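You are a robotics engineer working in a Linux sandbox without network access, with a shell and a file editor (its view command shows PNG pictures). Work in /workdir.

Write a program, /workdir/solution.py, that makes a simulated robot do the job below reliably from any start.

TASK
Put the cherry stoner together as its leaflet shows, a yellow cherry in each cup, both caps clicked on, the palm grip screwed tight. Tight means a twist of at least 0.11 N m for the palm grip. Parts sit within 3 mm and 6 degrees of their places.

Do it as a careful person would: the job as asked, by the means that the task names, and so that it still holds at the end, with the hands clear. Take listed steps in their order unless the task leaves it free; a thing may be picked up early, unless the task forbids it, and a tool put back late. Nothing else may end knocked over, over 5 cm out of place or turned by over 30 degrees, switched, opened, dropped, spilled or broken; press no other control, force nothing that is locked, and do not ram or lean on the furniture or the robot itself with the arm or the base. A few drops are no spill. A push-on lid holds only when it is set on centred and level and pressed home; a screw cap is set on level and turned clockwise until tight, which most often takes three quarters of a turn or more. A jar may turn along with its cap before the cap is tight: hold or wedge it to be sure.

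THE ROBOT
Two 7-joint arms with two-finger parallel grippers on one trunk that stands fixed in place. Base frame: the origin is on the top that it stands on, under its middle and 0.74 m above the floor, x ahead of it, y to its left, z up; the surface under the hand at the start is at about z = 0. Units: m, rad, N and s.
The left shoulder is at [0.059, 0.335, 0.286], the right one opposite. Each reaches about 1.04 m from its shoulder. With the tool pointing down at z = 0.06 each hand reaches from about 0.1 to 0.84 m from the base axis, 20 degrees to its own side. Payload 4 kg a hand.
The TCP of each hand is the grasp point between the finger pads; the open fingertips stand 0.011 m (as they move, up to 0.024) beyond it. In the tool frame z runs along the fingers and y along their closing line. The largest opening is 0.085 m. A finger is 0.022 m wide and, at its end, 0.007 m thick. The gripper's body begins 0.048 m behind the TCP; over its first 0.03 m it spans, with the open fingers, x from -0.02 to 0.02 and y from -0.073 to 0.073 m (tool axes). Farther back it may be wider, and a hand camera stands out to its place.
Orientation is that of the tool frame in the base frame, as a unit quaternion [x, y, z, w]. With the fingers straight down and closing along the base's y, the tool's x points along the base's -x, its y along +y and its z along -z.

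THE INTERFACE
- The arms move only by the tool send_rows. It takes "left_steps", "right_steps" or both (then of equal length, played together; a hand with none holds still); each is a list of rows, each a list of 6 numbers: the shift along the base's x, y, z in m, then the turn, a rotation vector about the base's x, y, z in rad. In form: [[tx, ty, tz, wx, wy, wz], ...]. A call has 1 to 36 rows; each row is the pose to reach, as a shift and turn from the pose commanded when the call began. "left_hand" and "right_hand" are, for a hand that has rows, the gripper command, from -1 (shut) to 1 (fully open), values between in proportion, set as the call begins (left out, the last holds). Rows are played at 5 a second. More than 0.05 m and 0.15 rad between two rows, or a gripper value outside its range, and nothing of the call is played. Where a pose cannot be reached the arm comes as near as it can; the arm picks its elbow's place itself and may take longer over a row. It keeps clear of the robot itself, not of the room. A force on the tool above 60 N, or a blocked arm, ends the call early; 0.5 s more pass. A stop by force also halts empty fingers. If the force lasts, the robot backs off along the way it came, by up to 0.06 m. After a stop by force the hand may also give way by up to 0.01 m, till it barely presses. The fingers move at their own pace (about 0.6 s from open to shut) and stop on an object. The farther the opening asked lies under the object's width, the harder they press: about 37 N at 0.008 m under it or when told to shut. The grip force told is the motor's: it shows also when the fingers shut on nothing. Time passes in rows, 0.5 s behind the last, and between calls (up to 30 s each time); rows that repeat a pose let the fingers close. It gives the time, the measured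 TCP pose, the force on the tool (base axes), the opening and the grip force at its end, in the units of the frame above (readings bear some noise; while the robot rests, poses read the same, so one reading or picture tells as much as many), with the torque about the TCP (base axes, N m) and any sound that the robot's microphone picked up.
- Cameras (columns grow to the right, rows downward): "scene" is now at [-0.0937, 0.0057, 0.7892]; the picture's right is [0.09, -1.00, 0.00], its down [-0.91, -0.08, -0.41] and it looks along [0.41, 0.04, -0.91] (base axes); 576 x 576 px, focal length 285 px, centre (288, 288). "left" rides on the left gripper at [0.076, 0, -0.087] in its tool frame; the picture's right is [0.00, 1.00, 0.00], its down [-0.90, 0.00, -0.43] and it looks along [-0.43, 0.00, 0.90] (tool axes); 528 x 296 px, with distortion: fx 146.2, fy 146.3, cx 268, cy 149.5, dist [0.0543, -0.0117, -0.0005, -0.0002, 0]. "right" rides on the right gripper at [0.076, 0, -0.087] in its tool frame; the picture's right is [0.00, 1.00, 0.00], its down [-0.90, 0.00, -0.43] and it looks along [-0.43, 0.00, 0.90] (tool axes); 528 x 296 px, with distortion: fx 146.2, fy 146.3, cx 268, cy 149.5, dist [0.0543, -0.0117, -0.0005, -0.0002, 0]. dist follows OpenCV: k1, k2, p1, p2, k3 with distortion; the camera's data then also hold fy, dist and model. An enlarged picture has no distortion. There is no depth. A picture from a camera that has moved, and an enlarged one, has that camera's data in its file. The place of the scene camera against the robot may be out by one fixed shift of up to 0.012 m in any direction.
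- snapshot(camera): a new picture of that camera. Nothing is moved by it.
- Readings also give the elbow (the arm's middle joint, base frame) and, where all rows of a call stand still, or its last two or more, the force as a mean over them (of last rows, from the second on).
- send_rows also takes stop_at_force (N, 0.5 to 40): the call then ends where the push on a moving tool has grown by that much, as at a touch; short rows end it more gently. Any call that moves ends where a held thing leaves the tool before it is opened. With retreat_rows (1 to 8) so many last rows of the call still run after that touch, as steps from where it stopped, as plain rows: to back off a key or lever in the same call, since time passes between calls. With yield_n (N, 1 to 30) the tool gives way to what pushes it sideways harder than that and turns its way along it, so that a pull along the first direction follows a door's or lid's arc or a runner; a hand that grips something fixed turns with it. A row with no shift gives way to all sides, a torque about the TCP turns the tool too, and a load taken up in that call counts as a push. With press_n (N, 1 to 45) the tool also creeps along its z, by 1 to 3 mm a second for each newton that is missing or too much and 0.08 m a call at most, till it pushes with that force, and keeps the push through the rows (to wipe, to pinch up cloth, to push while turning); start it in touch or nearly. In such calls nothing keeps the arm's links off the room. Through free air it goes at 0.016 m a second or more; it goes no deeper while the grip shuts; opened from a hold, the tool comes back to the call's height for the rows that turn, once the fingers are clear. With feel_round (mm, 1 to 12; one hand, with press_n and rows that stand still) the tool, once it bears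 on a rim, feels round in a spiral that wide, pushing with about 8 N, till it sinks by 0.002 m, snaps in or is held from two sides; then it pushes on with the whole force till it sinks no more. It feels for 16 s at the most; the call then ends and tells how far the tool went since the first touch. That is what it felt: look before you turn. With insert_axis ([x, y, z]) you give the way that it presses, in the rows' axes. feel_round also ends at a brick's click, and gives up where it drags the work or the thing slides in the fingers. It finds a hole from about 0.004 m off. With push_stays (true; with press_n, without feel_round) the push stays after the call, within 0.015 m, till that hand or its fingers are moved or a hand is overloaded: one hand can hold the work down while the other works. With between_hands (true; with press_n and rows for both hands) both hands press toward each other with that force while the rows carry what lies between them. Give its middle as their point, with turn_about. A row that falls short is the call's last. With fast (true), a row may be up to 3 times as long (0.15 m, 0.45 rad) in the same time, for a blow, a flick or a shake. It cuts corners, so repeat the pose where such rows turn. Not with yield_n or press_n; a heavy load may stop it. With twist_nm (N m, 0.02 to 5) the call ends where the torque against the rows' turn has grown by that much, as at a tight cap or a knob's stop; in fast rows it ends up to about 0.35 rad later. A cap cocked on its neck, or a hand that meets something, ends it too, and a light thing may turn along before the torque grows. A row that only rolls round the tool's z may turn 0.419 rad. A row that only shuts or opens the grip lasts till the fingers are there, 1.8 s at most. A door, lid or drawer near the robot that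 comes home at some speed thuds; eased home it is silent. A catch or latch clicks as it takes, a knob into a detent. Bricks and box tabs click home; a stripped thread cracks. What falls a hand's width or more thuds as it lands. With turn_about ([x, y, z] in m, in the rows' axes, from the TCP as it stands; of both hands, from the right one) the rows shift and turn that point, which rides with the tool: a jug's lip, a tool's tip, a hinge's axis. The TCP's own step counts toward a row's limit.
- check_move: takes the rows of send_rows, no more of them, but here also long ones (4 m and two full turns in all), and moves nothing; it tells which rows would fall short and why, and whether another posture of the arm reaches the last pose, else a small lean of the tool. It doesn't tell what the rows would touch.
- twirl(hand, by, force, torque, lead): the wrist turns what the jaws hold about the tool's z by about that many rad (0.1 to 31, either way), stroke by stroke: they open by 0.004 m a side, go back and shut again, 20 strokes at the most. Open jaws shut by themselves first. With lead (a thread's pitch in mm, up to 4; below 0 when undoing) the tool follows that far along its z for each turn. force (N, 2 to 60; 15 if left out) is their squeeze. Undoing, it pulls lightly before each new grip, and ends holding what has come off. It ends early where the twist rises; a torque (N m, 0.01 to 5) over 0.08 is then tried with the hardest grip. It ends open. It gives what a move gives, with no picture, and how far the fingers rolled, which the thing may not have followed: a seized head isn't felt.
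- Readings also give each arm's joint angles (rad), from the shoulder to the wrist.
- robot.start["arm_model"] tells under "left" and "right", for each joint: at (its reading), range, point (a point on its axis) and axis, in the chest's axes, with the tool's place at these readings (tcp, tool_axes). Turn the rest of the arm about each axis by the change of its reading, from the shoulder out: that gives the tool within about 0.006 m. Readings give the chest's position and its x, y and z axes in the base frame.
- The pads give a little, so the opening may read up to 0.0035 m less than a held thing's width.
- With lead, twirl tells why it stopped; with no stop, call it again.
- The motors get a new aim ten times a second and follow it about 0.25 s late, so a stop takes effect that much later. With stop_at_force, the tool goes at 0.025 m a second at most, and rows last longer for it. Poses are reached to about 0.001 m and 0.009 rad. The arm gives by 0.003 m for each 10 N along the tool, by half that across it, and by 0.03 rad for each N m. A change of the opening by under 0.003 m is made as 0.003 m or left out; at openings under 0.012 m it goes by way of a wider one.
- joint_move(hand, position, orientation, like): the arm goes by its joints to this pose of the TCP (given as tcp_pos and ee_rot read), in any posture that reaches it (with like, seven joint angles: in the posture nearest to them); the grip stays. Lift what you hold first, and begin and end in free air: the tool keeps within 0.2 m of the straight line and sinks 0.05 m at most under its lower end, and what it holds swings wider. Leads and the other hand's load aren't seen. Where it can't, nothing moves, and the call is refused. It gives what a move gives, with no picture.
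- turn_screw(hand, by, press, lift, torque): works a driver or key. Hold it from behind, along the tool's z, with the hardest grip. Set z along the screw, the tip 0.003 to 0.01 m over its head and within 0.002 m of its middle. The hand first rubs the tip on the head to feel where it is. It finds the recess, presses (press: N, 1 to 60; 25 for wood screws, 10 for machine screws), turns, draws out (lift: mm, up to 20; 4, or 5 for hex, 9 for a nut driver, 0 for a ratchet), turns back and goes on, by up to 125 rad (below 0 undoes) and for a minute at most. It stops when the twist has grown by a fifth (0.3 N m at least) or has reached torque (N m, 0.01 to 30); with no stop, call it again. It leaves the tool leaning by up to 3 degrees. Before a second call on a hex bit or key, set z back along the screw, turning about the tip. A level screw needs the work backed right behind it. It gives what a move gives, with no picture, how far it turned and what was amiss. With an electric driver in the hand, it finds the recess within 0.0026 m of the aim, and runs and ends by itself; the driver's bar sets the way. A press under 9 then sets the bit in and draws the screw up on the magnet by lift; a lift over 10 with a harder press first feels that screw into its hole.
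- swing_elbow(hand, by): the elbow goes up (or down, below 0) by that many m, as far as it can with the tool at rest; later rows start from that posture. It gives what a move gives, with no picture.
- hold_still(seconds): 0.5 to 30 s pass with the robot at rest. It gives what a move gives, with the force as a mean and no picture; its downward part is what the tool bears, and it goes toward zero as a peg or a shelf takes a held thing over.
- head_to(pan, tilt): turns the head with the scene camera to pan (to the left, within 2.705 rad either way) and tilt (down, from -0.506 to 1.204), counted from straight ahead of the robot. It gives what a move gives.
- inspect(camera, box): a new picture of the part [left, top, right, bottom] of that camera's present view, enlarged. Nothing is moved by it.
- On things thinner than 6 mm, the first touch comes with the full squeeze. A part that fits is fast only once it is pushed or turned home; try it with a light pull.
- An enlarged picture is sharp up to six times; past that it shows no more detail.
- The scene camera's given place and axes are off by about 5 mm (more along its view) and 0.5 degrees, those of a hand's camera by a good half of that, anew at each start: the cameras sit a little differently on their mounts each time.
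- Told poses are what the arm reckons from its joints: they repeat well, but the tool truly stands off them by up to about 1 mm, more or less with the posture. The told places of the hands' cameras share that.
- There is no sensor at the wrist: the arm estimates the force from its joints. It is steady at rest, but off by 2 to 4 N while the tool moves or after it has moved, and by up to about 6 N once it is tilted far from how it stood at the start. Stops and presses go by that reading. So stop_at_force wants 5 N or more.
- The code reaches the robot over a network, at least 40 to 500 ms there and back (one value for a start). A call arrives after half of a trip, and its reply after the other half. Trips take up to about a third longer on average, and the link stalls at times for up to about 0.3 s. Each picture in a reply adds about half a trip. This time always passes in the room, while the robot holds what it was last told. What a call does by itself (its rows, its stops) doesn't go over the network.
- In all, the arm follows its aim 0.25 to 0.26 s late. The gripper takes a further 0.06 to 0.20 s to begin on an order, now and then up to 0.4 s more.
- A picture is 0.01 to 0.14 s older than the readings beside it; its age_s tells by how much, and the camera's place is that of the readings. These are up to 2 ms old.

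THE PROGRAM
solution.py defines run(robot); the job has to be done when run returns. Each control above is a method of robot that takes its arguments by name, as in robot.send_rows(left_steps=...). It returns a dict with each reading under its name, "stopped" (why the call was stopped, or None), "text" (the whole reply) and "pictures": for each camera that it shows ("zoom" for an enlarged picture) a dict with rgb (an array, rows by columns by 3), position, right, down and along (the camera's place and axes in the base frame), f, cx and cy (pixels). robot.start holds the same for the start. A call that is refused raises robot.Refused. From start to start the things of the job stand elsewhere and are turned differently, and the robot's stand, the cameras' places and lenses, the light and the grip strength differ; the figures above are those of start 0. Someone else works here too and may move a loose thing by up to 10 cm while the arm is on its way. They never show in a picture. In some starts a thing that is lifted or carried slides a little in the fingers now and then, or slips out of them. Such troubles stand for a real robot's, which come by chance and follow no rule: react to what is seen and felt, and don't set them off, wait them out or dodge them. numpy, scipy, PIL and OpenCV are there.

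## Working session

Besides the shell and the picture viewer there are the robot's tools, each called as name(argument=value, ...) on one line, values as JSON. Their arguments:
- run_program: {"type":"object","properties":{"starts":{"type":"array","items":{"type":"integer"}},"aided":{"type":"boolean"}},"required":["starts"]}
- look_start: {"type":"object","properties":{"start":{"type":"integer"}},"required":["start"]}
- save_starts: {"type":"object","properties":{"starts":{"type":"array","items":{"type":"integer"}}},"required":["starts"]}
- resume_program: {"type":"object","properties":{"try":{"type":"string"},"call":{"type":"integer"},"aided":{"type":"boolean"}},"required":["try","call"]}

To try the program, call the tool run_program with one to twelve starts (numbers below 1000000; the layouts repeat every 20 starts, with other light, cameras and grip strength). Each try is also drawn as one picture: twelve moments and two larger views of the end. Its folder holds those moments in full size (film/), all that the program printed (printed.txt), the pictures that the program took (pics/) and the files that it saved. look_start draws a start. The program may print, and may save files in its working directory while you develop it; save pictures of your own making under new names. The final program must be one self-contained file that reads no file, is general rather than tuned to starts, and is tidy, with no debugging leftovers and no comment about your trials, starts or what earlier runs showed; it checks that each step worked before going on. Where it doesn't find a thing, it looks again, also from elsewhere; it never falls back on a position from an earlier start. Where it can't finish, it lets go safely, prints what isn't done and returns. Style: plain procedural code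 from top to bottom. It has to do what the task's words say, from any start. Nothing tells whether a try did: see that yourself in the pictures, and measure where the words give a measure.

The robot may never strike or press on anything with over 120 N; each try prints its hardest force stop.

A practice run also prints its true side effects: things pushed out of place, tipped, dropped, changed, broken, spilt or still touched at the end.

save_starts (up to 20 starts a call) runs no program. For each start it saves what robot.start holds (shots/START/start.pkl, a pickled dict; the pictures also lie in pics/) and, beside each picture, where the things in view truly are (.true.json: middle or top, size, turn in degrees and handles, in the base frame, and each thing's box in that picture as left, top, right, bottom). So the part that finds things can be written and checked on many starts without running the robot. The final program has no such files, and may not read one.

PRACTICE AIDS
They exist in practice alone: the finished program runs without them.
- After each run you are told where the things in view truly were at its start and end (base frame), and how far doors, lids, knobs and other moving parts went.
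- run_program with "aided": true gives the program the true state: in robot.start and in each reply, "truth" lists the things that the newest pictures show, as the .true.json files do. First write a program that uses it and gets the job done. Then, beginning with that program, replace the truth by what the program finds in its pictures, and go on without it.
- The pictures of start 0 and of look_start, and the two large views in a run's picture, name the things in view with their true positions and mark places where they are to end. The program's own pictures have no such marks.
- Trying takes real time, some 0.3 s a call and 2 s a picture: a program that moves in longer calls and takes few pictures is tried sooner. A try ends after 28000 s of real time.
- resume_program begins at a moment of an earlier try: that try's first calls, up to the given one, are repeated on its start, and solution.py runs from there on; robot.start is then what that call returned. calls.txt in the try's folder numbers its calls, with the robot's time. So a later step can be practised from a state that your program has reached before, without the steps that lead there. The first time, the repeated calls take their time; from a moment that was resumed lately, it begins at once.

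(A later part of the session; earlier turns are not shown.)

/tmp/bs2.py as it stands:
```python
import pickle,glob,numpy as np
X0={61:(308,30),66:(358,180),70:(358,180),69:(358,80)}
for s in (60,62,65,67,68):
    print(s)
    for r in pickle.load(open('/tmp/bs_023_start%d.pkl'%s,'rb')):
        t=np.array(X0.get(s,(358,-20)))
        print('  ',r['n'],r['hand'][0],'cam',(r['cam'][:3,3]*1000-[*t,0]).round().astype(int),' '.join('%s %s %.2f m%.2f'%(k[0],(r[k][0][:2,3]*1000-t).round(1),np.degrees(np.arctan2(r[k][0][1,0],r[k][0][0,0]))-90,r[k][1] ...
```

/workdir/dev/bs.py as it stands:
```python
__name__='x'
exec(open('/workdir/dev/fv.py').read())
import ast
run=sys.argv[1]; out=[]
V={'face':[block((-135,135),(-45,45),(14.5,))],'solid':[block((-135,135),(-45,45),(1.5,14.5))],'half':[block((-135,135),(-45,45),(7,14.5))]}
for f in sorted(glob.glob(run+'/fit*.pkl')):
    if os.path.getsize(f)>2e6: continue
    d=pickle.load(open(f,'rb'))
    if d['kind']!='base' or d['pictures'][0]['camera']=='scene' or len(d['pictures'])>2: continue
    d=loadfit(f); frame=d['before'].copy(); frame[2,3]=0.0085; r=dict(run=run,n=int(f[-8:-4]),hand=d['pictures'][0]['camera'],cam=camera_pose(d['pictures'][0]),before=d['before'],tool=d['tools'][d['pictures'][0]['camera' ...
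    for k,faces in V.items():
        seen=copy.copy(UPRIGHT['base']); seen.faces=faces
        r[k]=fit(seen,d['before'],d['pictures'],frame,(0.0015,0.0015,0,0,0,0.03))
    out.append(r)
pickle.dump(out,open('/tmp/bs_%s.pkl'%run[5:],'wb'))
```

```bash
cd /workdir && sed -i "s/hand=d\['pictures'\]\[0\]\['camera'\],cam/hand=d['pictures'][0].camera,cam/; s/tool=d\['tools'\]\[d\['pictures'\]\[0\]\['camera'\]\]/tool=d['tools'][d['pictures'][0].camera]/" dev/bs.py; ls -d runs/023_* | xargs -P 6 -n 1 python3 dev/bs.py 2>&1 | tail -3; python3 /tmp/bs2.py | sed 's/  */ /g' | head -70
```

```text
60
 51 l cam [ -3 -75 274] f [-1.6 -1.6] 0.16 m0.94 s [-1.6 -1.6] 0.16 m0.94
 124 l cam [ -3 -36 295] f [-2.1 -2.3] 0.11 m0.97 s [-2.1 -2.3] 0.11 m0.97
 185 r cam [ 0 56 265] f [-0.3 -0.1] 0.11 m0.95 s [-0.3 -0.1] 0.11 m0.95
 225 r cam [ 19 -11 211] f [-0.5 -0.1] 0.14 m0.97 s [-0.5 -0.1] 0.14 m0.97
 242 l cam [ 17 -120 218] f [-2. -1.6] 0.06 m0.96 s [-2. -1.6] 0.06 m0.96
 260 r cam [ 18 53 212] f [-0.5 -0.7] 0.19 m0.97 s [-0.5 -0.7] 0.19 m0.97
 277 r cam [ 19 85 211] f [-0.3 -0.2] 0.07 m0.96 s [-0.3 -0.2] 0.07 m0.96
 295 r cam [ 19 118 211] f [-0.4 -0.1] 0.10 m0.96 s [-0.4 -0.1] 0.10 m0.96
 314 l cam [ -1 0 218] f [-1.8 -1.3] 0.21 m0.97 s [-1.8 -1.3] 0.21 m0.97
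 333 l cam [ 70 -119 305] f [-1.6 -2.1] 0.12 m0.96 s [-2.3 -2.5] 0.10 m0.96
 357 l cam [ 47 127 318] f [-0.3 -1.8] 0.10 m0.97 s [-0.4 -1.7] 0.09 m0.98
 386 r cam [ -1 72 292] f [-0.3 -0.1] 0.14 m0.97 s [-0.3 -0.1] 0.14 m0.97
 425 r cam [ 72 -117 283] f [-0.5 0. ] 0.04 m0.95 s [-1.9 0. ] 0.03 m0.96
 446 l cam [ 71 114 290] f [-1.1 -1.9] -0.03 m0.94 s [-2.3 -1.9] -0.01 m0.95
 465 l cam [ 72 -2 298] f [-1.4 -2. ] -0.27 m0.92 s [-2.7 -2. ] -0.22 m0.94
62
 51 l cam [ -1 -75 266] f [0.5 0.5] -0.03 m0.94 s [0.5 0.5] -0.03 m0.94
 78 l cam [ -2 -75 264] f [0.4 0.2] -0.03 m0.94 s [0.4 0.2] -0.03 m0.94
 118 l cam [ 17 -153 209] f [ 0.1 -0.6] -0.04 m0.94 s [0.1 0.6] -0.04 m0.96
 136 l cam [ 18 -121 209] f [ 0.2 -0.1] -0.07 m0.94 s [ 0.2 -0.1] -0.07 m0.94
 154 l cam [ 18 -88 211] f [ 0.3 -0. ] -0.09 m0.96 s [ 0.3 -0. ] -0.09 m0.96
 171 r cam [ 20 86 217] f [-1.2 0.9] -0.10 m0.96 s [-1.2 0.9] -0.10 m0.96
 189 l cam [ 19 -24 210] f [ 0.4 -0.7] -0.06 m0.97 s [ 0.4 -0.7] -0.06 m0.97
 209 r cam [ 21 151 216] f [-1.3 1.2] -0.12 m0.95 s [-1.3 0.2] -0.13 m0.95
 228 l cam [ 75 -120 297] f [0.1 0.1] -0.04 m0.96 s [-0.6 -0.5] -0.05 m0.89
 254 r cam [ 87 90 288] f [-0.9 1.2] -0.07 m0.95 s [-1.9 2. ] -0.07 m0.91
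 268 r cam [ 2 73 299] f [-1. 1.4] -0.01 m0.96 s [-1. 1.4] -0.01 m0.96
 344 l cam [ 73 -119 283] f [-0.4 0.2] -0.11 m0.96 s [-1.8 0.3] -0.12 m0.97
 363 l cam [ 75 113 282] f [-0.5 -0.6] 0.04 m0.94 s [-2. -0.6] 0.07 m0.96
 383 l cam [ 75 -3 290] f [-0.7 0.2] -0.05 m0.86 s [-2.1 0.2] -0.05 m0.86
65
 51 l cam [ -5 -78 276] f [-2.1 0.4] 0.17 m0.93 s [-2.1 0.4] 0.17 m0.93
 97 r cam [ -3 76 269] f [-1.1 -0.1] 0.18 m0.94 s [-1.1 -0.1] 0.18 m0.94
 137 r cam [ 18 -6 217] f [-1.1 0.4] 0.14 m0.90 s [-1.1 0.4] 0.14 m0.90
 156 l cam [ 17 -124 220] f [-2.3 -0.2] 0.11 m0.85 s [-2.3 -0.2] 0.11 m0.85
 172 l cam [ 17 -91 219] f [-2.4 0.1] 0.17 m0.85 s [-2.4 0.1] 0.17 m0.85
 189 r cam [ 17 88 217] f [-1. -0.3] 0.11 m0.87 s [-1. -0.3] 0.11 m0.87
 206 l cam [ 15 -27 220] f [-2. 0.] 0.14 m0.96 s [-2. 0.] 0.14 m0.96
 224 r cam [ 17 153 216] f [-1. 0.2] 0.02 m0.94 s [-1. -1.] 0.02 m0.95
 243 l cam [ 76 -118 307] f [-2.6 -0.3] 0.49 m0.96 s [-3.3 -1. ] 0.45 m0.84
 284 l cam [ 95 114 287] f [-2.4 0. ] 0.04 m0.97 s [-3.6 -1.5] 0.02 m0.90
 298 l cam [ -4 -79 300] f [-2.9 -0.1] 0.04 m0.96 s [-2.9 -0.1] 0.04 m0.96
67
 51 l cam [ 3 -77 269] f [-1.6 0.3] 0.20 m0.95 s [-1.6 0.3] 0.20 m0.95
 80 r cam [ 1 74 272] f [-0.3 -1. ] 0.17 m0.94 s [-0.3 -1. ] 0.17 m0.94
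 120 l cam [ 24 -153 214] f [-2.2 -0.6] 0.11 m0.94 s [-2.2 0.5] 0.12 m0.96
 136 l cam [ 22 -121 213] f [-2.3 0. ] 0.15 m0.96 s [-2.3 0. ] 0.15 m0.96
 152 l cam [ 24 -87 213] f [-2.3 -0. ] 0.19 m0.95 s [-2.3 -0. ] 0.19 m0.95
 168 l cam [ 22 -55 214] f [-2. -0.] 0.30 m0.97 s [-2. -0.] 0.30 m0.97
 186 r cam [ 21 118 218] f [-0.5 -1.2] 0.09 m0.96 s [-0.5 -1.2] 0.09 m0.96
 204 r cam [ 21 152 218] f [-0.4 -1. ] 0.09 m0.95 s [-0.4 -2.1] 0.09 m0.97
 223 l cam [ 92 -113 282] f [-2.3 0.7] 0.18 m0.97 s [-3.7 2.7] 0.18 m0.93
 398 l cam [ 52 -126 314] f [-1.9 -0.3] 0.19 m0.98 s [-2.1 -0.3] 0.18 m0.98
 422 l cam [ 31 142 325] f [-2.7 -0.1] 0.06 m0.97 s [-2.8 -0.3] 0.06 m0.97
 447 l cam [ 2 -77 294] f [-2. -0.2] 0.25 m0.97 s [-2. -0.2] 0.25 m0.97
 487 r cam [ 73 -121 291] f [-1.4 -0.9] 0.33 m0.96 s [-2.7 -0.9] 0.30 m0.97
 508 l cam [ 72 120 286] f [-1.8 -1. ] 0.22 m0.95 s [-3.2 -1. ] 0.23 m0.96
 541 l cam [ 73 4 292] f [-2.3 -0.1] 0.31 m0.94 s [-3.7 -0.2] 0.31 m0.95
68
 51 l cam [ -2 -78 277] f [-1.4 -0.8] 0.08 m0.94 s [-1.4 -0.8] 0.08 m0.94
 94 r cam [ -2 50 273] f [-0.8 -0.7] 0.07 m0.95 s [-0.8 -0.7] 0.07 m0.95
 134 l cam [ 18 -155 222] f [-1.7 -1.6] 0.02 m0.95 s [-1.7 -0.5] 0.07 m0.96
 152 r cam [ 18 25 220] f [-0.7 -0.4] 0.09 m0.97 s [-0.7 -0.4] 0.09 m0.97
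 168 r cam [ 18 57 220] f [-0.7 -1.4] 0.09 m0.95 s [-0.7 -1.4] 0.09 m0.95
 187 r cam [ 17 88 220] f [-1. -0.4] 0.04 m0.94 s [-1. -0.4] 0.04 m0.94
 206 l cam [ 18 -27 222] f [-1.3 -1.2] 0.23 m0.97 s [-1.3 -1.2] 0.23 m0.97
 227 r cam [ 18 154 219] f [-0.9 -0. ] 0.00 m0.95 s [-0.9 -1.3] -0.00 m0.96
 246 r cam [ 76 -116 307] f [-0.8 -0.2] 0.06 m0.97 s [-1.5 -1.3] 0.06 m0.90
 270 l cam [ 74 114 310] f [-1.2 -1.1] 0.08 m0.96 s [-1.8 -0.6] 0.11 m0.90
```

```bash
cd /workdir && wc -l src/*.py && cat src/10_head.py src/20_arm.py
```

```text
   87 src/10_head.py
  167 src/20_arm.py
   64 src/25_shapes.py
   94 src/27_parts.py
  178 src/30_pictures.py
  279 src/40_finding.py
  261 src/50_planning.py
  168 src/60_looking.py
  277 src/70_handling.py
  111 src/80_job.py
 1686 total
"""Puts the cherry stoner together: tray, cup plate, cherries, springs, punch bar, caps, palm grip.

Lengths are in metres and poses are 4x4 matrices in the robot's base frame. A part's own frame has
its origin in the middle of its underside, z up and, for a long part, x along it.
"""
import copy
import itertools
from contextlib import suppress
from types import SimpleNamespace

import cv2
import numpy as np
from scipy import ndimage
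from scipy.optimize import least_squares
from scipy.spatial import ConvexHull
from scipy.spatial.transform import Rotation

HANDS = ("left", "right")
SIDE = {"left": 1, "right": -1}
OTHER = {"left": "right", "right": "left"}
UP = np.array([0.0, 0.0, 1.0])

# The arms: shoulder of the left one, link lengths, joint limits, and the hand camera's mount.
SHOULDER = np.array([0.06, 0.33, 0.286])
UPPER_ARM, FOREARM, WRIST_TO_TCP = 0.421, 0.3144, 0.3095
JOINT_LIMITS = np.array([3.054, 2.199, 3.054, 2.531, 3.054, 2.042, 3.054])
CAMERA_IN_TOOL = np.array([[0.0, -0.9021, -0.4315, 0.076],
                           [1.0, 0.0, 0.0, 0.0],
                           [0.0, -0.4315, 0.9021, -0.087],
                           [0.0, 0.0, 0.0, 1.0]])

# What the program knows at any moment.
S = SimpleNamespace()


class Setback(Exception):
    """A step did not work out; the caller may try it again."""


# ---------------------------------------------------------------- poses

def shift(x=0.0, y=0.0, z=0.0):
    pose = np.eye(4)
    pose[:3, 3] = x, y, z
    return pose


def turn(x=0.0, y=0.0, z=0.0):
    """The pose that turns by a rotation vector."""
    pose = np.eye(4)
    pose[:3, :3] = cv2.Rodrigues(np.array([x, y, z], float))[0]
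    return pose


def flat_pose(x, y, z=0.0, yaw=0.0):
    return shift(x, y, z) @ turn(z=yaw)


def tool_pose(place, yaw=0.0, lean=0.0):
    """Fingers down; at yaw 0 the camera faces the robot, and a positive lean raises it."""
    return shift(*place) @ turn(z=yaw) @ turn(y=np.pi + lean)


def inverse(pose):
    return np.linalg.inv(pose)


def apply(pose, points):
    return np.asarray(points, float) @ pose[:3, :3].T + pose[:3, 3]


def rotation_between(first, second):
    return Rotation.from_matrix(second[:3, :3] @ first[:3, :3].T).as_rotvec()


def distance(first, second):
    return np.linalg.norm(first[:3, 3] - second[:3, 3])


def yaw_of(pose):
    return np.arctan2(pose[1, 0], pose[0, 0])


def unit(vectors):
    return vectors / np.maximum(np.linalg.norm(vectors, axis=-1, keepdims=True), 1e-12)


# ---------------------------------------------------------------- kinematics

def zyz_angles(frames):
    return (np.arctan2(frames[..., 1, 2], frames[..., 0, 2]),
            np.arccos(np.clip(frames[..., 2, 2], -1, 1)),
            np.arctan2(frames[..., 2, 1], -frames[..., 2, 0]))


def postures(hand, poses, swivel=0.35):
    """Approximate joint angles for tool poses, with the elbow swung outward from straight up."""
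    mirror = np.diag([1.0, SIDE[hand], 1.0, 1.0])
    poses = mirror @ np.asarray(poses) @ mirror
    span = poses[..., :3, 3] - WRIST_TO_TCP * poses[..., :3, 2] - SHOULDER
    length = np.linalg.norm(span, axis=-1, keepdims=True)
    along = span / length
    outward = unit(np.cross(UP, along))
    height = np.cos(swivel) * np.cross(along, outward) + np.sin(swivel) * outward
    cosine = np.clip((UPPER_ARM**2 + length**2 - FOREARM**2) / (2 * UPPER_ARM * length), -1, 1)
    upper = cosine * along + np.sqrt(1 - cosine**2) * height
    fore = unit(span - UPPER_ARM * upper)
    hinge = np.cross(height, along)
    q1, q2, q3 = zyz_angles(np.stack([np.cross(hinge, upper), hinge, upper], -1))
    q4 = np.arccos(np.clip((upper * fore).sum(-1), -1, 1))
    wrist = np.stack([np.cross(hinge, fore), hinge, fore], -2) @ poses[..., :3, :3]
    q5, q6, q7 = zyz_angles(wrist)
    return np.stack([-q1, q2, q3, q4, q5, q6, (q7 + 2 * np.pi) % (2 * np.pi) - np.pi], -1)


def strain(hand, poses):
    """How awkward tool poses are for an arm: 0 when easy, infinite when out of reach."""
    angles = postures(hand, poses)
    room = JOINT_LIMITS - np.abs(angles)
    room[..., [0, 2]] = 1.0
    room[..., 3] = np.minimum(room[..., 3] + 0.02, angles[..., 3] - 0.45)
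    room[..., 6] -= 0.25
    cost = (np.clip(1 - room / 0.45, 0, None)**2).sum(-1)
    return np.where(room.min(-1) > 0.04, cost, np.inf)


def shoulder_place(hand):
    return SHOULDER[:2] * [1, SIDE[hand]]


def glide(hand, first, second, fine=1):
    """Poses a row apart from one pose to the next.

    The tool rolls the way that the wrist has room for, and a long move bends round the shoulder.
    """
    axis = np.cross(first[:3, 2], second[:3, 2])
    swing = unit(axis) * np.arctan2(np.linalg.norm(axis), first[:3, 2] @ second[:3, 2])
    roll = yaw_of(inverse(turn(*swing) @ first) @ second)
    far = distance(first, second) > 0.15
    if abs(roll) > 0.8 or far:
        here = distance(first, tool(hand)) < 0.005 and np.linalg.norm(rotation_between(first, tool(hand))) < 0.05
        begin = joints(hand)[6] if here else postures(hand, first)[6]
        wanted = SIDE[hand] * (postures(hand, second)[6] - begin)
        roll += 2 * np.pi * np.round((wanted - roll) / (2 * np.pi))
    line = np.linspace(first[:3, 3], second[:3, 3], 21)
    if far:
        spokes = line[:, :2] - shoulder_place(hand)
        radii = np.linalg.norm(spokes, axis=1, keepdims=True)
        line[:, :2] += unit(spokes) * np.clip(min(radii[0, 0], radii[-1, 0], 0.44) - radii, 0, None)
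    length = 20 * np.linalg.norm(np.diff(line, axis=0), axis=1).max()
    count = fine * int(np.ceil(max(length / 0.047, np.hypot(roll, np.linalg.norm(swing)) / 0.14, 1)))
    poses = []
    for part in np.arange(1, count + 1) / count:
        pose = turn(*swing * part) @ first @ turn(z=roll * part)
        pose[:3, 3] = [np.interp(20 * part, range(21), line[:, axis]) for axis in range(3)]
        poses.append(pose)
    return poses


def trace(hand, stops):
    return [pose for pair in zip(stops, stops[1:]) for pose in glide(hand, *pair)]


# ---------------------------------------------------------------- moving

def command(name, **arguments):
    reply = getattr(S.robot, name)(**arguments)
    if "left_tcp_pos" in reply:
        S.reading = reply
        S.sounds += str(reply.get("heard"))
    return reply


def tool(hand):
    pose = shift(*S.reading[hand + "_tcp_pos"])
    pose[:3, :3] = Rotation.from_quat(S.reading[hand + "_ee_rot"]).as_matrix()
    return pose


def joints(hand):
    return np.array(S.reading[hand + "_joint angles"])


def opening(hand):
    return S.reading[hand + "_finger_gap"]


def tip_depth(gap):
    """How far the fingertips stand beyond the TCP."""
    return 0.024 - 0.013 * ((gap - 0.01) / 0.075)**2


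def rows_for(hand, poses):
    aim = S.aim[hand]
    return [np.r_[pose[:3, 3] - aim[:3, 3], rotation_between(aim, pose)].tolist() for pose in poses]


def forget_aim(hand):
    """The commanded pose is not told; after a stop it is taken from the readings again."""
    S.aim[hand], S.aim_count[hand] = tool(hand), 1


def settle_aim(hand, pose):
    """Averages the readings of free moves into the commanded pose."""
    if distance(pose, tool(hand)) > 0.002:
        forget_aim(hand)
        return
    S.aim_count[hand] += 1
    share = 1 / S.aim_count[hand]
    aim = turn(*share * rotation_between(pose, tool(hand))) @ pose
    aim[:3, 3] = pose[:3, 3] + share * (tool(hand)[:3, 3] - pose[:3, 3])
    S.aim[hand] = aim


def play(paths, gap=None, **options):
    """Plays a list of poses for each given hand; tells whether all of them arrived."""
    count = max(len(poses) for poses in paths.values())
    paths = {hand: poses + poses[-1:] * (count - len(poses)) for hand, poses in paths.items()}
    for begin in range(0, count, 36):
        arguments = {hand + "_steps": rows_for(hand, poses[begin:begin + 36]) for hand, poses in paths.items()}
        if gap is not None:
            arguments.update({hand + "_hand": float(np.clip(gap / 0.0425 - 1, -1, 1)) for hand in paths})
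        reply = command("send_rows", **arguments, **options)
        short = any("out of reach" in key for key in reply)
        for hand, poses in paths.items():
            if short or reply["stopped"] or "press_n" in options:
                forget_aim(hand)
            else:
                settle_aim(hand, poses[begin:begin + 36][-1])
        if short or reply["stopped"]:
            return False
    return True


def move(hand, *stops, **options):
    return play({hand: trace(hand, [S.aim[hand], *stops])}, **options)


def set_gap(hand, gap):
    play({hand: [S.aim[hand]]}, gap=gap)


def jump(hand, pose):
    """Goes by the joints to a pose high above the table, into the arm's usual posture."""
    try:
        command("joint_move", hand=hand, position=pose[:3, 3].tolist(),
                orientation=Rotation.from_matrix(pose[:3, :3]).as_quat().tolist(),
                like=postures(hand, pose).tolist())
    except S.robot.Refused:
        return False
    forget_aim(hand)
    return distance(pose, tool(hand)) < 0.005
```

```bash
cd /workdir && cat src/70_handling.py
```

```text
# ---------------------------------------------------------------- handling

TOUCH = 8.0
TIGHT = 0.3

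# Where a part is tried when it does not go in: mm along it and across it, and degrees of turn.
NUDGES = [(0, 0, 0), (2, 0, 0), (-2, 0, 0), (0, 2, 0), (0, -2, 0), (0, 0, 0.8), (0, 0, -0.8),
          (2, 2, 0), (-2, -2, 0), (2, -2, 0), (-2, 2, 0)]


def creep(hand, *stops, force=TOUCH):
    """Moves slowly and stops at a touch; tells whether the hand arrived."""
    return move(hand, *stops, stop_at_force=force)


def feel(hand, goal):
    """Moves very slowly and stops at a light touch."""
    count = int(distance(S.aim[hand], goal) / 0.0015) + 1
    play({hand: glide(hand, S.aim[hand], goal, fine=count)}, stop_at_force=6.0)


def travel(hand, goal, gap):
    """Brings a hand over the table to a pose; the other hand makes way first, unless it holds something."""
    other, load = OTHER[hand], S.load[hand]
    if S.busy_hand == other and not S.load[other]:
        go_home(other)
    S.busy_hand = hand
    points = obstacles(but=load and load.thing)
    if S.load[other]:
        points = np.vstack([points, gripper_skin(tool(other), opening(other))])
    stops = route(hand, S.aim[hand], goal, gap, points, load and (load.thing.kind, load.hold))
    if stops is None:
        raise Setback("there is no clear way for the hand")
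    poses = trace(hand, [S.aim[hand], stops[0]]) + stops[:1] * 2 + trace(hand, stops) + stops[-1:]
    arrived = play({hand: poses}, gap=None if load else gap)
    if not arrived and not S.reading["stopped"]:
        arrived = jump(hand, stops[-1])
    if arrived and distance(goal, stops[-1]) > 0.001:
        arrived = creep(hand, goal)
    if load:
        check_grip(hand)
    if not arrived:
        raise Setback("the hand did not get through")


def go_home(hand):
    travel(hand, home(hand), 0.085)
    S.busy_hand = None


def examine(part):
    """Looks at a stubby part from close by and from all sides, to be sure of how it rests."""
    centre = middle(part)
    hand = min(HANDS, key=lambda hand: awkwardness(hand, tool_pose(centre, SIDE[hand] * 2.0)))
    pictures = []
    for yaw in (-0.8, 0.7, 2.2, 3.7):
        with suppress(Setback):
            travel(hand, tool_pose(centre + 0.19 * UP, SIDE[hand] * yaw) @ shift(x=0.07), 0.085)
            pictures += close_ups(part.kind, part.pose, [hand])
    if len(pictures) > 1:
        others = [thing for thing in S.things if thing is not part]
        for found in search(part.kind, 1, pictures, grid(centre - 0.04, centre[:2] + 0.04, 0.002), others):
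            part.seen, part.pose = found.seen, found.pose


def squeezed_gap(kind, width):
    """The opening asked for when gripping; a cherry is only squeezed a little."""
    return width - 0.005 if kind == "cherry" else 0.0


def has_something(hand):
    load = S.load[hand]
    return load is not None and opening(hand) > squeezed_gap(load.thing.kind, load.width) + 0.0008


def check_grip(hand):
    load = S.load[hand]
    if not has_something(hand) or abs(opening(hand) - load.width + 0.0015) > 0.004:
        raise Setback(f"the {load.thing.kind} is not properly in the fingers")


def reach_for(plan, spread=ON_THE_TABLE):
    """Brings the open fingers round a thing, making sure on the way that it is still there."""
    hand, thing = plan.hand, plan.thing
    S.last_try = hand, thing.pose @ plan.grasp
    travel(hand, backed_off(thing.pose @ plan.grasp, HOVER), plan.way.gap)
    confirm(thing, close_ups(thing.kind, thing.pose, [hand]), spread)
    pick = thing.pose @ plan.grasp
    if not creep(hand, backed_off(pick, HOVER - 0.01), pick):
        raise Setback(f"the fingers met something on their way to the {thing.kind}")
    confirm(copy.copy(thing), close_ups(thing.kind, thing.pose, [hand]), spread)


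def grip(plan):
    """Shuts the fingers, which centre the thing between them; they open again if they have missed it."""
    hand, thing, way = plan.hand, plan.thing, plan.way
    miss = (inverse(tool(hand)) @ thing.pose @ plan.grasp)[:3, 3] * [1, 0, 1]
    set_gap(hand, squeezed_gap(thing.kind, way.width))
    S.load[hand] = SimpleNamespace(thing=thing, hold=shift(*miss) @ way.hold, width=way.width)
    try:
        check_grip(hand)
        if thing.kind not in LONG:
            S.load[hand].hold = measure_hold(hand, [hand], [0.002, 0.001, 0.0005, 0, 0, 0], (0.005, 0.003, 0.002, 0.002))
    except Setback:
        let_go(hand)
        raise


def take(plan):
    reach_for(plan)
    grip(plan)
    pick = S.aim[plan.hand]
    arrived = creep(plan.hand, raised(pick, 0.025), raised(backed_off(pick, HOVER - 0.025), 0.025), force=15)
    check_grip(plan.hand)
    if not arrived:
        raise Setback(f"the {plan.thing.kind} did not come up")


def take_over(plan):
    """One hand offers a lying part in the air, and the other one takes it upright."""
    giver, thing = plan.offer.hand, plan.thing
    take(plan.offer)
    travel(giver, plan.offer.place, plan.offer.way.width)
    look_at_load(giver)
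    offered = copy.copy(plan)
    offered.thing = resting_as(UPRIGHT[thing.kind], thing.pose)
    reach_for(offered, IN_THE_AIR)
    grip(offered)
    S.load[plan.hand].thing, thing.seen = thing, offered.thing.seen
    let_go(giver)
    go_home(giver)


def measure_hold(hand, cameras, spread, reaches):
    """The held thing's pose in the tool frame, as the cameras show it."""
    load = S.load[hand]
    kind, expected = load.thing.kind, tool(hand) @ load.hold
    seen = UPRIGHT[kind] if expected[2, 2] > 0.9 else load.thing.seen
    pose, match = fit(seen, expected, close_ups(kind, expected, cameras), tool(hand) @ shift(z=0.015), spread, reaches)
    if match < 0.25:
        raise Setback(f"the {kind} cannot be made out in the fingers")
    return inverse(tool(hand)) @ pose


def look_at_load(hand):
    """Tells whether the held thing has slid or swung in the fingers, and if so notes how it sits now."""
    check_grip(hand)
    load = S.load[hand]
    kind, hold = load.thing.kind, load.hold
    if kind != "cherry":
        spread = [0.002 if kind in LONG else 0.0007, 0.0005, 0.004, 0, 0.01 if kind in FASTENED else 0.05, 0]
        hold = measure_hold(hand, [hand, "scene"], spread, (0.008, 0.006, 0.004, 0.003, 0.002, 0.002))
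        hold[1, 3] = load.hold[1, 3]
    slid = displacement(kind, hold, load.hold) > 0.0035
    if slid:
        load.hold = hold
    load.thing.pose = tool(hand) @ load.hold
    return slid


def let_go(hand):
    load = S.load[hand]
    set_gap(hand, max(opening(hand), load.width + 0.009))
    S.load[hand] = None
    if not creep(hand, backed_off(S.aim[hand], HOVER)):
        raise Setback(f"the fingers did not come free of the {load.thing.kind}")


def set_down(hand, place, seen):
    """Leaves the held thing on the table, with the tool at this pose, to rest as in the sight."""
    load = S.load[hand]
    S.last_try = hand, place
    travel(hand, raised(place, HOVER), load.width)
    if creep(hand, raised(place, 0.009)):
        feel(hand, place)
    frame = place @ load.hold @ inverse(seen.rest)
    load.thing.seen = seen
    load.thing.pose = flat_pose(*frame[:2, 3], 0.01 * (seen is UPRIGHT["bar"]), yaw_of(frame)) @ seen.rest
    let_go(hand)


def insert(hand, step, spin, base):
    """Brings the held part down into its seat, spun about the vertical as given."""
    load = S.load[hand]
    seat = base @ step.seat @ spin
    clear = step.entry + 0.009

    def above(height):
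        return raised(seat, height) @ inverse(load.hold)

    def height():
        return (tool(hand) @ load.hold)[2, 3] - seat[2, 3]

    S.last_try = hand, above(0)
    travel(hand, above(max(step.entry + 0.025, 0.16 - seat[2, 3] if step.kind == "tray" else 0.05)), load.width)
    look_at_load(hand)
    if step.kind in LONG:
        sight_base("scene")
    else:
        base = sight_base(hand)
    for x, y, yaw in NUDGES:
        seat = base @ step.seat @ spin @ flat_pose(x / 1000, y / 1000, 0, np.radians(yaw))
        if not creep(hand, above(clear + 0.004), above(clear)):
            raise Setback(f"the {step.kind} met something above its seat")
        if look_at_load(hand):
            creep(hand, above(clear))
        feel(hand, above(max(step.entry - 0.01, step.rest)))
        if height() < step.entry - 0.0025 and not (step.entry > 0.02 and look_at_load(hand)):
            if height() > step.rest + 0.001:
                creep(hand, above(step.rest), force=step.force)
            if height() < max(step.rest, 0) + 0.008:
                return
        creep(hand, raised(S.aim[hand], clear + 0.004 - height()), force=15)
        look_at_load(hand)
    raise Setback(f"the {step.kind} does not go into its seat")


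def screw_down(hand):
    """Turns the palm grip until the twist rises, and once more to be sure; tells whether it is tight."""
    for _ in range(6):
        reply = command("twirl", hand=hand, by=16, torque=TIGHT, lead=1.0)
        forget_aim(hand)
        S.rolled += reply["fingers rolled"]
        if reply["stopped"] and reply["fingers rolled"] < 0.3:
            return S.rolled > 15
    return False


def mount(plan, step):
    """Takes a part and puts it in its seat; the hand sights the base first if the part would hide it."""
    hand, thing = plan.hand, plan.thing
    spin = turn(z=yaw_of(inverse(S.base.pose) @ plan.place @ plan.way.hold))
    base, S.rolled = S.base.pose, 0.0
    if step.kind in LONG:
        S.last_try = hand, plan.place
        travel(hand, raised(plan.place, 0.16 - step.seat[2, 3]), plan.way.gap)
        base = sight_base(hand)
    if plan.offer:
        take_over(plan)
    else:
        take(plan)
    S.sounds = ""
    insert(hand, step, spin, base)
    tight = step.kind == "palm grip" and screw_down(hand)
    thing.seen, thing.pose = UPRIGHT[thing.kind], S.base.pose @ step.seat
    let_go(hand)
    thing.fast = tight or step.kind == "cap" and "snap" in S.sounds
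    if not thing.fast and not in_place(thing, close_ups(thing.kind, thing.pose, [hand, "scene"])):
        raise Setback(f"the {thing.kind} is not in its seat")
    count_as_mounted(thing, step)


def fasten(thing):
    """Screws the palm grip further, or pushes on a cap with the shut fingertips until it snaps or stands firm."""
    plan = best_plan([thing], thing.pose @ spins(thing.seen), straight=True)
    if not plan:
        raise Setback(f"the {thing.kind} cannot be reached")
    hand = plan.hand
    if thing.kind == "palm grip":
        reach_for(plan)
        grip(plan)
        thing.fast = screw_down(hand)
        let_go(hand)
    else:
        pose = thing.pose @ plan.grasp
        pose[:3, 3] = apply(thing.pose, [0, 0, 0.02 + tip_depth(0)])
        S.last_try = hand, pose
        travel(hand, raised(pose, 0.05), 0.0)
        sight_base(hand)
        S.sounds = ""
        firm = not creep(hand, raised(pose, -0.012), force=25) and -0.004 < tool(hand)[2, 3] - pose[2, 3] < 0.002
        creep(hand, raised(pose, 0.05))
        thing.fast = firm or "snap" in S.sounds
    if not thing.fast:
        raise Setback(f"the {thing.kind} is not fast")
```

```bash
cd /workdir && cat src/60_looking.py src/80_job.py
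```

```text
# ---------------------------------------------------------------- looking the table over

# Places of view for the left hand, mirrored for the right: x, y from the base, z, yaw and lean in degrees.
VIEWPOINTS = [(0.46, 0.36, 0.31, 0, 15), (0.42, 0.25, 0.24, 90, 0), (0.41, 0.17, 0.24, 180, 0),
              (0.42, 0.2, 0.31, 235, -12)]
MORE_VIEWPOINTS = [(0.33, 0.14, 0.24, 200, -10), (0.38, 0.36, 0.26, 170, -15), (0.44, 0.2, 0.3, 40, 10),
                   (0.42, 0.15, 0.3, -30, 10)]

# How far a thing may be off, along and about its axes.
ON_THE_TABLE = (0.003, 0.003, 0.0012, 0, 0, 0.03)
IN_THE_AIR = (0.003, 0.003, 0.0015, 0, 0.005, 0.03)


def home(hand):
    return tool_pose([0.445, SIDE[hand] * 0.6, 0.33], SIDE[hand] * 2.0)


def move_both(goals):
    play({hand: trace(hand, [S.aim[hand], goals(hand)]) + [goals(hand)] for hand in HANDS}, gap=0.085)


def clear_the_view():
    if S.busy_hand:
        with suppress(Setback):
            go_home(S.busy_hand)
    move_both(lambda hand: raised(S.aim[hand], max(0, 0.32 - S.aim[hand][2, 3])))
    move_both(home)
    for hand in HANDS:
        if distance(tool(hand), home(hand)) > 0.01 or np.abs(joints(hand) - postures(hand, home(hand)))[3:].max() > 0.6:
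            jump(hand, home(hand))
    S.busy_hand = None


def scene_view():
    tile = block((-190, 190), (-190, 190), (0,))
    return [picture for x, y in itertools.product((0.17, 0.52), (-0.48, -0.16, 0.16, 0.48))
            for picture in photograph("scene", tile + [x, y, 0])]


def hand_views(viewpoints, centre):
    views = []
    for x, y, z, yaw, lean in viewpoints:
        move_both(lambda hand: tool_pose([x, centre + SIDE[hand] * y, z], SIDE[hand] * np.radians(yaw), np.radians(lean)))
        views += [[enlarge(hand, [u, v, u + 212, v + 119]) for u in (64, 260) for v in (0, 100)] for hand in HANDS]
    return views


def find_base(pictures, area, mounted):
    """The base, where it was or else wherever it is now; a setback without it."""
    if mounted:
        with suppress(Setback):
            confirm(S.base, without(pictures, mounted))
            return
    bases = search("base", 1, pictures, area, [])
    if not bases:
        raise Setback("the base cannot be found")
    S.base = bases[0]
    yaw = S.base_yaw + (yaw_of(S.base.pose) - S.base_yaw + np.pi / 2) % np.pi - np.pi / 2
    S.base.pose, S.base_yaw = flat_pose(*S.base.pose[:2, 3], 0, yaw), yaw


def take_stock(pictures, area, mounted):
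    """Finds everything on the table, and checks the mounted parts that no long part covers."""
    S.clutter = np.zeros((0, 2))
    find_base(pictures, area, mounted)
    for thing in mounted:
        thing.pose = S.base.pose @ thing.step.seat
    S.things = [S.base]
    for thing in mounted:
        above = [other for other in mounted if other.pose[2, 3] > thing.pose[2, 3]]
        covered = above and any(other.kind in LONG for other in above + [thing])
        if thing.kind in FASTENED or covered or in_place(thing, without(pictures, above)):
            S.things.append(thing)
    for kind in ("tray", "plate", "leaflet", "bar", "cherry holder", "spring holder", "bar holder",
                 "palm grip", "cap", "cherry", "spring"):
        if kind == "cherry holder":
            S.clutter = find_clutter(pictures, area, S.things)
        bars = [bar for bar in loose("bar") if bar.seen.upright]
        if kind == "bar holder" and bars:
            S.things.append(SimpleNamespace(kind="hidden bar holder", step=None,
                                            pose=flat_pose(*bars[0].pose[:2, 3], 0, yaw_of(bars[0].pose))))
        elif shortfall(kind):
            S.things += search(kind, shortfall(kind), pictures, area, S.things)
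    for step in open_steps():
        thing = resting_as(UPRIGHT[step.kind], S.base.pose @ step.seat)
        if shortfall(step.kind) and step.kind == S.last_kind and in_place(thing, pictures):
            count_as_mounted(thing, step)


def count_as_mounted(thing, step):
    thing.seen, thing.pose, thing.step = UPRIGHT[thing.kind], S.base.pose @ step.seat, step
    thing.fast = thing.fast or thing.kind not in FASTENED
    if not any(other is thing for other in S.things):
        S.things.append(thing)


def open_steps():
    return [step for step in STEPS if not any(thing.step is step for thing in S.things)]


def shortfall(kind):
    return PARTS.get(kind, 1) - sum(thing.kind == kind for thing in S.things)


def loose(*kinds):
    return [thing for thing in S.things if thing.kind in (kinds or PARTS) and not thing.step]


def survey():
    """Looks the whole table over with all cameras, and from more places while a part is missing."""
    mounted = [thing for thing in S.things if thing.step]
    clear_the_view()
    views = [scene_view()]
    S.clutter = np.zeros((0, 2))
    bases = search("base", 1, views[0], grid([0.1, -0.45], np.array([0.65, 0.45]), 0.002), [])
    centre = np.clip(bases[0].pose[1, 3], -0.2, 0.2) if bases else 0.0
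    for viewpoints in (VIEWPOINTS, MORE_VIEWPOINTS):
        views += hand_views(viewpoints, centre)
        clear_the_view()
        if not S.calibrated:
            calibrate(views, grid([0.03, centre - 0.55], np.array([0.66, centre + 0.55]), 0.001))
            S.calibrated = True
        take_stock(sum(views, []), grid([-0.04, centre - 0.6], np.array([0.76, centre + 0.56]), 0.002), mounted)
        if not any(shortfall(kind) for kind in PARTS):
            break


def close_ups(kind, pose, cameras):
    """Pictures of the place where a thing should be; two from a hand's camera if the thing is long."""
    corners = np.vstack(SOLIDS[kind])
    (x0, y0, z0), (x1, y1, z1) = 1000 * corners.min(0) - 12, 1000 * corners.max(0) + 12
    pictures = []
    for camera in cameras:
        for span in ((x0, 10), (-10, x1)) if x1 > 90 and camera != "scene" else ((x0, x1),):
            pictures += photograph(camera, apply(pose, block(span, (y0, y1), (z0, z1))))
    return pictures


def confirm(thing, pictures, spread=ON_THE_TABLE):
    """Refines where a thing is; a setback if it is not there any more."""
    frame = thing.pose @ inverse(thing.seen.rest)
    frame[:3, 3] = middle(thing)
    pose, match = fit(thing.seen, thing.pose, pictures, frame, spread * np.r_[[1] * 5, thing.seen.turns > 0])
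    if match < 0.3 or distance(pose, thing.pose) > 0.007:
        raise Setback(f"the {thing.kind} is not where it was")
    thing.pose = raised(pose, thing.pose[2, 3] - pose[2, 3]) if spread is ON_THE_TABLE else pose


def sight_base(camera):
    """The base's pose as a camera sees it from where it is; a setback if the base is not in its place."""
    base = copy.copy(S.base)
    covering = [thing for thing in S.things if thing.step] + [load.thing for load in S.load.values() if load]
    confirm(base, without(close_ups("base", base.pose, [camera]), covering), (0.0015, 0.0015, 0, 0, 0, 0.03))
    return base.pose


def displacement(kind, first, second):
    """How far apart two poses of a thing are, at its farthest corner."""
    corners = SOLIDS[kind][0]
    return np.linalg.norm(apply(first, corners) - apply(second, corners), axis=1).max()


def in_place(thing, pictures):
    """Whether the pictures show a part in the seat where it is thought to be."""
    pose, match = fit(thing.seen, thing.pose, pictures, thing.pose, [0.0015] * 3 + [0] * 3)
    return match > 0.3 and distance(pose, thing.pose) < 0.0045


# ---------------------------------------------------------------- the job

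def in_the_way(kind, pose, part):
    """The loose things that a long part would meet on its way up from a pose."""
    if kind not in LONG:
        return []
    path = [raised(pose, height) for height in (0.004, 0.012, 0.02, 0.03, 0.045)]
    return [thing for thing in loose() if thing is not part
            and clearance(SOLIDS[kind], path, apply(thing.pose, SKINS[thing.kind])) < 0.0005]


def move_to_free_spot(options, step):
    """Moves a thing as the first feasible pair of thing and sight says; tells whether there was one."""
    for thing, seen in options:
        plan = plan_moving(thing, seen, step)
        if plan:
            take(plan)
            set_down(plan.hand, plan.place, seen)
            confirm(thing, close_ups(thing.kind, thing.pose, [plan.hand, "scene"]))
            return True
    return False


def work_on(step):
    """Mounts a part, or else moves one thing that hinders that, or stands the part up."""
    parts, S.last_kind = loose(step.kind), step.kind
    if not parts:
        raise Setback(f"no {step.kind} can be found")
    seat = S.base.pose @ step.seat
    hindrances = in_the_way(step.kind, parts[0].pose, parts[0]) + in_the_way(step.kind, seat, parts[0])
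    if move_to_free_spot([(thing, thing.seen) for thing in hindrances], step):
        return
    ready = [part for part in parts if not overturned(part)]
    plan = ready and plan_mounting(ready, step)
    if plan:
        mount(plan, step)
        return
    options = [(part, righted(part.seen)) for part in parts if overturned(part)]
    neighbours = [thing for thing in loose() if thing.kind != step.kind and distance(thing.pose, parts[0].pose) < 0.08]
    if not move_to_free_spot(options + [(thing, thing.seen) for thing in parts + neighbours], step):
        raise Setback(f"the {step.kind} cannot be reached")


def not_fast():
    return [thing for thing in S.things if thing.step and not thing.fast]


def put_away(hand):
    """Sets the held thing down on a free spot or, failing that, on whatever is under it."""
    load = S.load[hand]
    seen = load.thing.seen
    spots = free_spots(load.thing, seen)[:60]
    if spots:
        poses, prices = with_spins(seen, spots, seen.rest)
        place, _ = cheapest_pose(hand, poses @ inverse(load.hold), prices, load.width + 0.009,
                                 obstacles(but=load.thing), 8.0)
        with suppress(Setback):
            if place is not None:
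                set_down(hand, place, seen)
    if has_something(hand):
        creep(hand, raised(S.aim[hand], -lowest(SOLIDS[load.thing.kind], S.aim[hand] @ load.hold)))


def free_hands():
    """After a setback: sets down what a hand still holds, and backs both hands off."""
    for hand in HANDS:
        if has_something(hand):
            put_away(hand)
        if S.load[hand]:
            with suppress(Setback):
                let_go(hand)
        elif tool(hand)[2, 3] < 0.2:
            creep(hand, backed_off(S.aim[hand], 0.05))


def begin(robot):
    S.robot, S.reading, S.lens = robot, robot.start, robot.start["pictures"]
    S.mount = {camera: np.eye(4) for camera in S.lens}
    S.wood = {camera: np.array([4.9, 0.27, 0.55]) for camera in S.lens}
    S.aim, S.aim_count, S.load = {}, {}, dict.fromkeys(HANDS)
    S.shunned = {hand: [] for hand in HANDS}
    S.things, S.base_yaw, S.calibrated, S.sounds = [], np.pi / 2, False, ""
    S.busy_hand = S.last_try = S.last_kind = None
    for hand in HANDS:
        forget_aim(hand)


def run(robot):
    begin(robot)
    for _ in range(14):
        try:
            S.last_try = None
            survey()
            if S.last_kind in FASTENED:
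                for part in loose(S.last_kind):
                    examine(part)
            for _ in range(40):
                if not_fast():
                    fasten(not_fast()[0])
                elif open_steps():
                    work_on(open_steps()[0])
            break
        except Setback as setback:
            print(f"Setback: {setback}.")
            if S.last_try:
                S.shunned[S.last_try[0]].append(S.last_try[1])
            free_hands()
    clear_the_view()
    undone = [thing.kind for thing in not_fast()] + [step.kind for step in open_steps()]
    if undone:
        print("Not done:", ", ".join(undone))
```

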